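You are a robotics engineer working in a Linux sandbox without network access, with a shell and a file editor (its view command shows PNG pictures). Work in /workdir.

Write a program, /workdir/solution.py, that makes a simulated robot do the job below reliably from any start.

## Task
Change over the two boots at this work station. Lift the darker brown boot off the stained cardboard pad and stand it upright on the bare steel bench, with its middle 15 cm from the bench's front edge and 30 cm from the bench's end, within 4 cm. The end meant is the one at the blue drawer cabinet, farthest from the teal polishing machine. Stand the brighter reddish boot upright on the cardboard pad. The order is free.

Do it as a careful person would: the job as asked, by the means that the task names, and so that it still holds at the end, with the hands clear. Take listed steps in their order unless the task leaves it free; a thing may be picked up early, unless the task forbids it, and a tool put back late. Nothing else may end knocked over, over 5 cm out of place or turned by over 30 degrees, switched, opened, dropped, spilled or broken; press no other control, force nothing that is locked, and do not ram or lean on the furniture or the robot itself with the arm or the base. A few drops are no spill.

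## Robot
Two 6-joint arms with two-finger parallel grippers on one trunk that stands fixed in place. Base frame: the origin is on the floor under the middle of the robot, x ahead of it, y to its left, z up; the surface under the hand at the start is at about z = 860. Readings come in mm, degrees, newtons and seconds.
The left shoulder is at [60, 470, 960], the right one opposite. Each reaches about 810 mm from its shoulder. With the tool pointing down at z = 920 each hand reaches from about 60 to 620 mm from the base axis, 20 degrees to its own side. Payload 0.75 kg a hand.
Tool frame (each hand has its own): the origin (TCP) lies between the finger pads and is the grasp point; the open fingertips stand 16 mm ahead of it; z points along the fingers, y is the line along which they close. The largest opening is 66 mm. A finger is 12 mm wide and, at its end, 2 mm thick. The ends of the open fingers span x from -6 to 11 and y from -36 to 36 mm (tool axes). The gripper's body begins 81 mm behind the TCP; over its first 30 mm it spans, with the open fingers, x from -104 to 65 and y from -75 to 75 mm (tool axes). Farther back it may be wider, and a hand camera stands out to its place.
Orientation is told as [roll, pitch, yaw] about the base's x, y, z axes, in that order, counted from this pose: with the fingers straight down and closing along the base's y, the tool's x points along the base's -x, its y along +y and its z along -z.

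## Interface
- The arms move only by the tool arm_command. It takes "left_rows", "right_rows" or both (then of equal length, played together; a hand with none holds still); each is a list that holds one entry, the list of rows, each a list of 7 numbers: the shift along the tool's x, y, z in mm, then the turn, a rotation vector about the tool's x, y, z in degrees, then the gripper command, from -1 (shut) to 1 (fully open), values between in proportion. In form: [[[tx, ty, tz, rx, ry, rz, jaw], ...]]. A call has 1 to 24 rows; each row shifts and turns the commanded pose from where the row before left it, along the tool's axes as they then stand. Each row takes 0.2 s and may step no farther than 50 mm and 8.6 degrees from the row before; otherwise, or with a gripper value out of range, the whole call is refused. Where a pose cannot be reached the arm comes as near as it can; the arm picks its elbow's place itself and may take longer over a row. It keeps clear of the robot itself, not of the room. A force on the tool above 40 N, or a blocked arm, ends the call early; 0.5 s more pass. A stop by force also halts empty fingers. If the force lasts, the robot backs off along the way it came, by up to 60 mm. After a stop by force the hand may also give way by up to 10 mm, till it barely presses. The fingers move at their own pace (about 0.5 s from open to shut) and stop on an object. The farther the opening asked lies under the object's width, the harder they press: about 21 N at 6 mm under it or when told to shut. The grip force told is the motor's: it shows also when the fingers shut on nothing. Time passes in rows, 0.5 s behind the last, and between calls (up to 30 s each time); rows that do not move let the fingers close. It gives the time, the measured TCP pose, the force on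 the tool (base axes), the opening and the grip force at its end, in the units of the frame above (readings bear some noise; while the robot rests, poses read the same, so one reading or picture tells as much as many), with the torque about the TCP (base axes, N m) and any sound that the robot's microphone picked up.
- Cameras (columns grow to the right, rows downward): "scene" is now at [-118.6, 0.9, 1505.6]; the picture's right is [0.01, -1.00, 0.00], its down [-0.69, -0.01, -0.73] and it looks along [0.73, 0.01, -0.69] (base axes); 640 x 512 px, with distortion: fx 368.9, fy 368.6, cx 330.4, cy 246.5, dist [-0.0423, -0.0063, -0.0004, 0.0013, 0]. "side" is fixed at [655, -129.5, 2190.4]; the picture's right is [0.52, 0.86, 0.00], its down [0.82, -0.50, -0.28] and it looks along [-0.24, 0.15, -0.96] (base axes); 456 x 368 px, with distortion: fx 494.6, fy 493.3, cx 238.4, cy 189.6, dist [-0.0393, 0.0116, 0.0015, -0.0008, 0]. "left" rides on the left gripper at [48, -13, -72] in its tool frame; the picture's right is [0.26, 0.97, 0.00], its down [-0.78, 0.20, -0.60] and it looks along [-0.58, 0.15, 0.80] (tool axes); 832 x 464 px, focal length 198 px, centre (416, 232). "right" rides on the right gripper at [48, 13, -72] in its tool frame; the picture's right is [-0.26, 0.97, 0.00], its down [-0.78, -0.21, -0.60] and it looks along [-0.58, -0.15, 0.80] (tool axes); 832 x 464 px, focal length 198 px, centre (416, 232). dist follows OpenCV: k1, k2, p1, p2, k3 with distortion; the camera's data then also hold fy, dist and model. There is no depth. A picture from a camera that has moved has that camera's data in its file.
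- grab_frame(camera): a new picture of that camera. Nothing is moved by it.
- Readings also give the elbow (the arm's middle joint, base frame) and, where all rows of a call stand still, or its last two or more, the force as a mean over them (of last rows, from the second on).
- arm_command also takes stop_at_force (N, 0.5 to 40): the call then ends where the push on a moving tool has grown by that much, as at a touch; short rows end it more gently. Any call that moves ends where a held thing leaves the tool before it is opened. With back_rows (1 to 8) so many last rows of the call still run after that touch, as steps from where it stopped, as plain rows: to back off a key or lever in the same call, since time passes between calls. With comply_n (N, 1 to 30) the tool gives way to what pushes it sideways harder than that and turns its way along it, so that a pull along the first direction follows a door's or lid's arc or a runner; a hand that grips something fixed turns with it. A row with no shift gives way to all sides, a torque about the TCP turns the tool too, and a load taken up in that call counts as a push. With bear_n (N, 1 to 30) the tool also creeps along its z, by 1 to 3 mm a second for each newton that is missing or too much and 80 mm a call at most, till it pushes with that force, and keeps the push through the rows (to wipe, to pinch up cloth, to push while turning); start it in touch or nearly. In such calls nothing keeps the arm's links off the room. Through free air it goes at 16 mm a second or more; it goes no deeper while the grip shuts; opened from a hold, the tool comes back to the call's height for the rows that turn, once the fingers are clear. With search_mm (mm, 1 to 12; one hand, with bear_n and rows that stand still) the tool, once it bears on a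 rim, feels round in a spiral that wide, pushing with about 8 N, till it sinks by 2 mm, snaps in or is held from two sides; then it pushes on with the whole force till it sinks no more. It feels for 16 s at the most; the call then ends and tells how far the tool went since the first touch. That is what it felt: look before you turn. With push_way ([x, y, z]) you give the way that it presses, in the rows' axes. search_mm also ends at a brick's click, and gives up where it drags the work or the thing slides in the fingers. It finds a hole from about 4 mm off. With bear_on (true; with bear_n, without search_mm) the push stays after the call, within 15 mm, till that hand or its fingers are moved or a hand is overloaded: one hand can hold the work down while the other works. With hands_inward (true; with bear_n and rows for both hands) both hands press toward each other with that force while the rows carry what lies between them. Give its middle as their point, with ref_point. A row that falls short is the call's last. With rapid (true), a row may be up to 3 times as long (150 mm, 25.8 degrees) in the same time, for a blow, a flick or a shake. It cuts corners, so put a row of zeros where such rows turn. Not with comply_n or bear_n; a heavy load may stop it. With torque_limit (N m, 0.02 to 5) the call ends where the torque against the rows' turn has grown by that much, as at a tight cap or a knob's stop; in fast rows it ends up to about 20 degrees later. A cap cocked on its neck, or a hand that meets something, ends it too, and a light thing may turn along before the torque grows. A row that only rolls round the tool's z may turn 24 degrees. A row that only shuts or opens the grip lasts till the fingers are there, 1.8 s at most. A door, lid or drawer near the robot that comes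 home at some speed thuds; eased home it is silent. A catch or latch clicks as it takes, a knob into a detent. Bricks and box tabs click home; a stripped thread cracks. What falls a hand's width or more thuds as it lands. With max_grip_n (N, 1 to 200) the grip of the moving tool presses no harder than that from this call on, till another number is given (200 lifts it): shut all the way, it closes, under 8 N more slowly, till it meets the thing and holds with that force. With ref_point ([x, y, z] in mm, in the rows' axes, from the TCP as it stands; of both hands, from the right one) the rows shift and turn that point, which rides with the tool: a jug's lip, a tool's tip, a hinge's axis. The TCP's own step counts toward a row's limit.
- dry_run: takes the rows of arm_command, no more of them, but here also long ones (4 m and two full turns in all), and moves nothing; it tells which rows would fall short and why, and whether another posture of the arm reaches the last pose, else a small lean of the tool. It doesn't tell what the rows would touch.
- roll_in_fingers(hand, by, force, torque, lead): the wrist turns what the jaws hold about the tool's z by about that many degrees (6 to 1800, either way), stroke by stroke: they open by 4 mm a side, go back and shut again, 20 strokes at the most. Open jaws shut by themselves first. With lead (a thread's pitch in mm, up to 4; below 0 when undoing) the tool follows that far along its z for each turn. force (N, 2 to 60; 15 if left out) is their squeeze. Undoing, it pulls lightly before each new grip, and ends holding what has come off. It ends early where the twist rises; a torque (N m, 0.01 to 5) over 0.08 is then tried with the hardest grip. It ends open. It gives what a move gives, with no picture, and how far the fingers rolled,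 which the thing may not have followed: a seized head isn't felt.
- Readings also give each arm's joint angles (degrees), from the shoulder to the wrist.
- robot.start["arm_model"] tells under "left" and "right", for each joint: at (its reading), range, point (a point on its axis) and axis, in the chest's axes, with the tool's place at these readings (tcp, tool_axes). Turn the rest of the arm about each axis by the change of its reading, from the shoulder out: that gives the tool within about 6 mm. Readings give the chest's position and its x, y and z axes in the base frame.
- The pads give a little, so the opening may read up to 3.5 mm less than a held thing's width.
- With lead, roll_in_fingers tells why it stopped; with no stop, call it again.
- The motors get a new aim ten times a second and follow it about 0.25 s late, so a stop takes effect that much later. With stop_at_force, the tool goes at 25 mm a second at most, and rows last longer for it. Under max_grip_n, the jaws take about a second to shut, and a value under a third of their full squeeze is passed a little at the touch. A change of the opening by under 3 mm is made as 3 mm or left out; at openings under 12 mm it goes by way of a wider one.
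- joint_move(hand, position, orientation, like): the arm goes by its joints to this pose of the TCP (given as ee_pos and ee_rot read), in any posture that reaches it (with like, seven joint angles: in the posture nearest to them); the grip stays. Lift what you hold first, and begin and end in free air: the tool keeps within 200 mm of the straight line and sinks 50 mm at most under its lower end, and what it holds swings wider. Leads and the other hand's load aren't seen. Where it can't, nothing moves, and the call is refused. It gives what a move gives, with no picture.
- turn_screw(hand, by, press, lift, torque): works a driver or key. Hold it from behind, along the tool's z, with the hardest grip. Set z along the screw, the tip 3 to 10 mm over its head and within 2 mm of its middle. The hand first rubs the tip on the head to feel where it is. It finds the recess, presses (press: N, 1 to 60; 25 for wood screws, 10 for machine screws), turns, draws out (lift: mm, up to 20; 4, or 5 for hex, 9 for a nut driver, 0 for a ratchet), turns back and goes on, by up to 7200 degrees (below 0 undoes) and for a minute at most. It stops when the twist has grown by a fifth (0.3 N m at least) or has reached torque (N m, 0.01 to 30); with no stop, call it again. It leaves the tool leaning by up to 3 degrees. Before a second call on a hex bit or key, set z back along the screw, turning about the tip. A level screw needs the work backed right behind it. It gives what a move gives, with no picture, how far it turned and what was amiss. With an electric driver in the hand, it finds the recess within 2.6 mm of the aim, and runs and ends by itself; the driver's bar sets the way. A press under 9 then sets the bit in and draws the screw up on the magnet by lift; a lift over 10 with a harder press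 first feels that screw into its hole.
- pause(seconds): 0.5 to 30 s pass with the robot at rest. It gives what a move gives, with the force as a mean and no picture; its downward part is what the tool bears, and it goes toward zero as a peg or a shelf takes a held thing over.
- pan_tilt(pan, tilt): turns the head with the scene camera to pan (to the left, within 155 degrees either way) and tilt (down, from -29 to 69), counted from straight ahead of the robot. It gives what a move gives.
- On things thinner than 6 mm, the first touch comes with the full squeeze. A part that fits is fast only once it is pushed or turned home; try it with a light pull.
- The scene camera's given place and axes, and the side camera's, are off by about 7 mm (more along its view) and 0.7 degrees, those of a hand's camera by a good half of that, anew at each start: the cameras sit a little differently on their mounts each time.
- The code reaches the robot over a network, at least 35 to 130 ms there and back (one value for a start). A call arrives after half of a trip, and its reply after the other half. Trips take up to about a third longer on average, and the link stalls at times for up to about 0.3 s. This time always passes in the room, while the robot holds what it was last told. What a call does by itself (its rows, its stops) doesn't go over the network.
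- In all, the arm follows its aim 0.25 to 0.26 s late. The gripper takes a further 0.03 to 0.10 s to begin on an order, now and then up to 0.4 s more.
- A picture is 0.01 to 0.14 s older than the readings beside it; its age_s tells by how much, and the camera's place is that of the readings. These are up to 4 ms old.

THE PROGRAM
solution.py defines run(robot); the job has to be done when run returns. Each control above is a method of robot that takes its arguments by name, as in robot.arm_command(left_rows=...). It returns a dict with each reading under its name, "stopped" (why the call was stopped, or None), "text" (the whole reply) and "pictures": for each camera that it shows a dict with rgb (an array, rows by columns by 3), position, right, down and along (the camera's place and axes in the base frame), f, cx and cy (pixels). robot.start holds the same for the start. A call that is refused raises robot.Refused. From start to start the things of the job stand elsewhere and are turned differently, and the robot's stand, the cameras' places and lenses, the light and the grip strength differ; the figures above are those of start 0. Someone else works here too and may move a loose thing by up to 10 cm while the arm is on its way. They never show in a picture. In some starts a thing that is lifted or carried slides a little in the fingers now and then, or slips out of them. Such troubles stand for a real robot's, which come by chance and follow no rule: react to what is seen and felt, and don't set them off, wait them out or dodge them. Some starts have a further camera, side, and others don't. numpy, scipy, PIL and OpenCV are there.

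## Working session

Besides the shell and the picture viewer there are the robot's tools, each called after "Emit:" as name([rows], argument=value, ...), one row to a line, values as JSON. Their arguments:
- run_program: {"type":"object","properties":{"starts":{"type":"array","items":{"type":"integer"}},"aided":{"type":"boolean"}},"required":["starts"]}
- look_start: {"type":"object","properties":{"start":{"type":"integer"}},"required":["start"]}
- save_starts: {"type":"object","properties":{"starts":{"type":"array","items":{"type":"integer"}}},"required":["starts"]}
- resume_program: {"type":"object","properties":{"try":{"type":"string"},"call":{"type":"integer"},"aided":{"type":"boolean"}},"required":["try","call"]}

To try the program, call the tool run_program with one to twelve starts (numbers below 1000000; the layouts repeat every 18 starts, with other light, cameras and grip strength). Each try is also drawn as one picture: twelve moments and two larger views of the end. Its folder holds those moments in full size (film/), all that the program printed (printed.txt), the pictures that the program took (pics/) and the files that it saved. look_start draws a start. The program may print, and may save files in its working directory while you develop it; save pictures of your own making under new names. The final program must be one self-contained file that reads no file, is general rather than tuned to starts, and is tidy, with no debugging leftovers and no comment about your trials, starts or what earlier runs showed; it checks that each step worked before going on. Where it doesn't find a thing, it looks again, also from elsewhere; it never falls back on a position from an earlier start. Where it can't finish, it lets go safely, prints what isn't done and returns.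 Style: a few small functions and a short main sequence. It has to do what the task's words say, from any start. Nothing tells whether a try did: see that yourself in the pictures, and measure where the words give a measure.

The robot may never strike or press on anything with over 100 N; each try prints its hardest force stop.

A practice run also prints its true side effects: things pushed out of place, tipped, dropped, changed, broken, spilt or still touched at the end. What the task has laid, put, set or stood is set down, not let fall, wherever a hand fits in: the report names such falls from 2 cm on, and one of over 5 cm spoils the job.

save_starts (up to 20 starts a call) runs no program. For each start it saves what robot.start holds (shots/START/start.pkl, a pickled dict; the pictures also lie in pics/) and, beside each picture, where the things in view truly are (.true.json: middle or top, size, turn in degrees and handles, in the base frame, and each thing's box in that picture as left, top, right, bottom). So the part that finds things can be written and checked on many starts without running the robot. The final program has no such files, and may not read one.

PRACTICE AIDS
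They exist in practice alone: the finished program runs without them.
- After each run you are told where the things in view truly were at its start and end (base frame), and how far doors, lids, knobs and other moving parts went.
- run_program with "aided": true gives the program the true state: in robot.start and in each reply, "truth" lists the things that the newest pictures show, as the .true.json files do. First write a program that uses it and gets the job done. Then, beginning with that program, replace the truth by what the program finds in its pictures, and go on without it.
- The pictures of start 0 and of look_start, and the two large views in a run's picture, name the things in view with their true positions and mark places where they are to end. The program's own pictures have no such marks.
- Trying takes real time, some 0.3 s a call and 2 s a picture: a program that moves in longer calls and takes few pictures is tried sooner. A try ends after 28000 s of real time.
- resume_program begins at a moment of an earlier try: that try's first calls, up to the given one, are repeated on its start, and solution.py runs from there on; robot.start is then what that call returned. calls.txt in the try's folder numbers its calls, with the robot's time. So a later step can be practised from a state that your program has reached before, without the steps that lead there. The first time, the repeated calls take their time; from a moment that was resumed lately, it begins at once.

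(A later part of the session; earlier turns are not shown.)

View /workdir/dev/ends023.png

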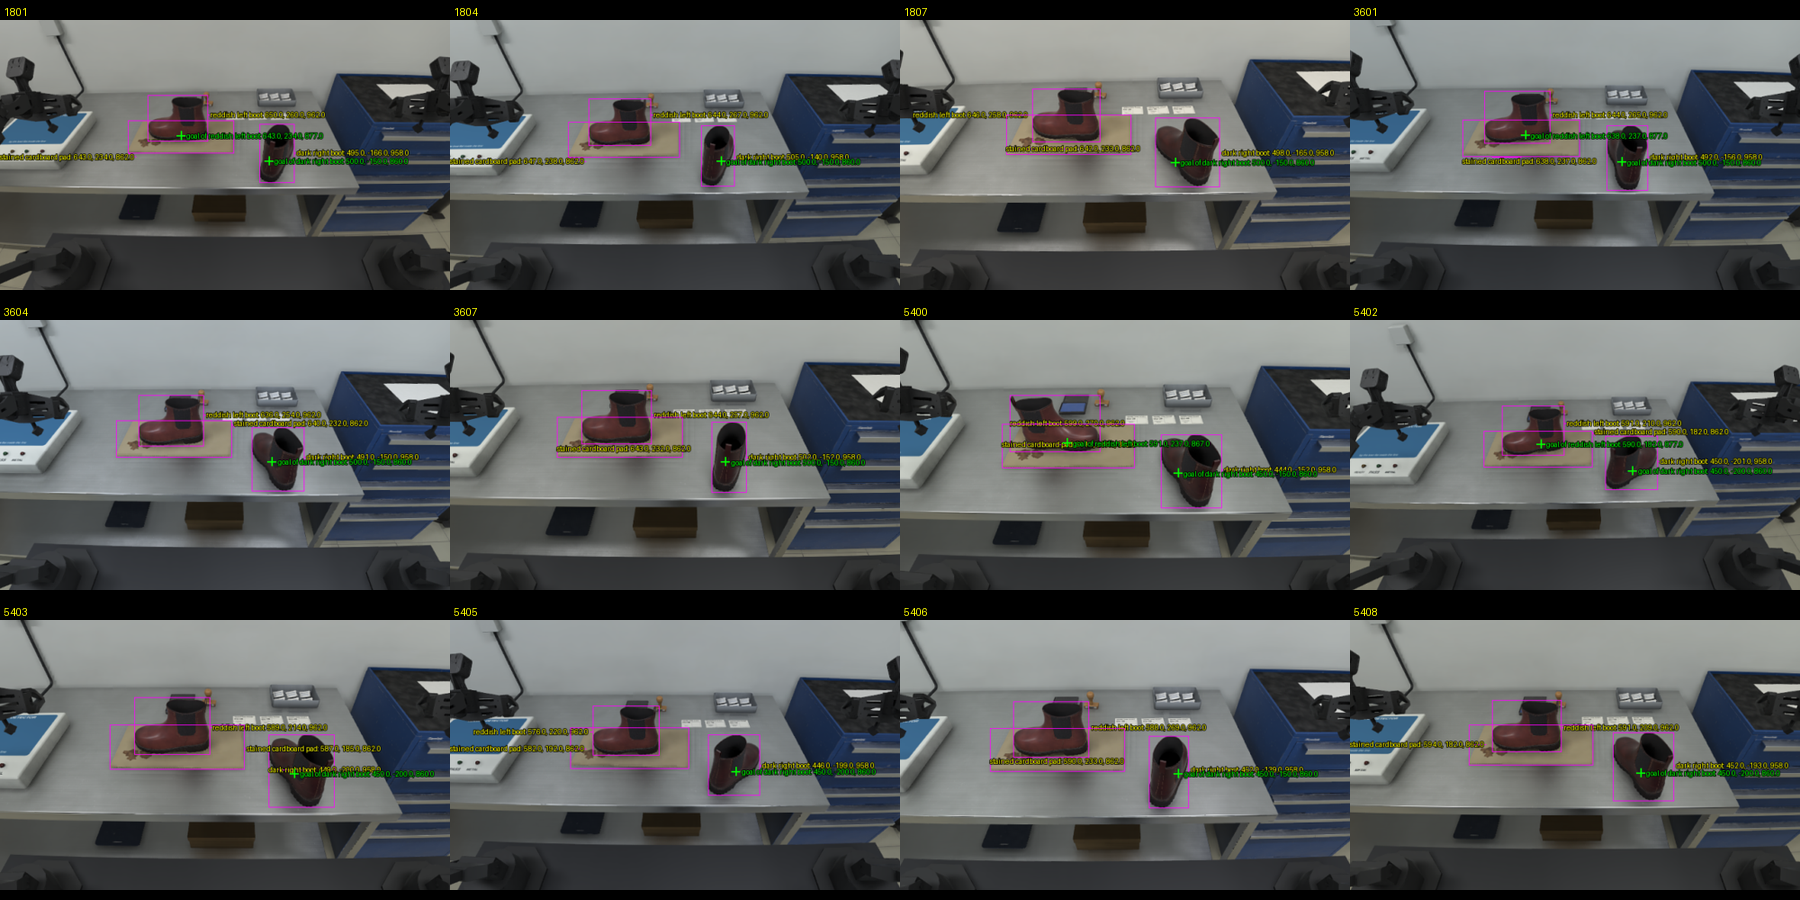

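```bash
cd /workdir && for d in runs/02[123]_*; do cmp -s $d/solution.py solution.py || echo "differs: $d"; done; ls -d runs/02[123]_* | wc -l
echo "tries with slips: $(grep -l slipped runs/02[123]_*/printed.txt | wc -l), slips: $(cat runs/02[123]_*/printed.txt | grep -c slipped)"; cat runs/02[123]_*/printed.txt | sort | uniq -c
grep -n "truth\|open(\|pickle\|print(\|^import\|^from" solution.py; grep -n -i "trial\|earlier\|debug\|start [0-9]\|TODO" solution.py; sed -n '/^def run/,$p' solution.py
```

```text
36
tries with slips: 17, slips: 41
      4 With the dark boot: a boot has been moved.
     29 With the dark boot: it slipped in the fingers.
      2 With the dark boot: the arm was stopped on its way.
      7 With the reddish boot: a boot has been moved.
     12 With the reddish boot: it slipped in the fingers.
5:from collections import namedtuple
6:from itertools import product
8:import cv2
9:import numpy as np
10:from numpy.linalg import inv, norm
11:from scipy.ndimage import map_coordinates, minimum_filter
12:from scipy.spatial.transform import Rotation
722:        print(f'With the {name} boot: {trouble}.')
772:        print(f'Not done: standing the {" and the ".join(jobs)} boot in place, as {trouble}.')
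def run(robot):
    arms = {hand: Arm(robot, hand) for hand in SHOULDERS}
    jobs = dict.fromkeys(('dark', 'reddish'))
    set_down = dict.fromkeys(jobs, False)
    try:
        for arm in arms.values():
            let_go(arm)
            arm.calibrate()
        for legs in range(MAX_LEGS + 1):
            scene = survey(robot)
            require(scene is not None, 'the bench, the pad and two standing boots are not all to be seen')
            jobs = jobs_left(scene, set_down)
            if not jobs:
                return
            require(legs < MAX_LEGS, 'there were too many setbacks')
            name, goal = next_job(scene, jobs)
            set_down[name] = move_boot(arms, scene, name, goal)
    except Setback as trouble:
        print(f'Not done: standing the {" and the ".join(jobs)} boot in place, as {trouble}.')
```

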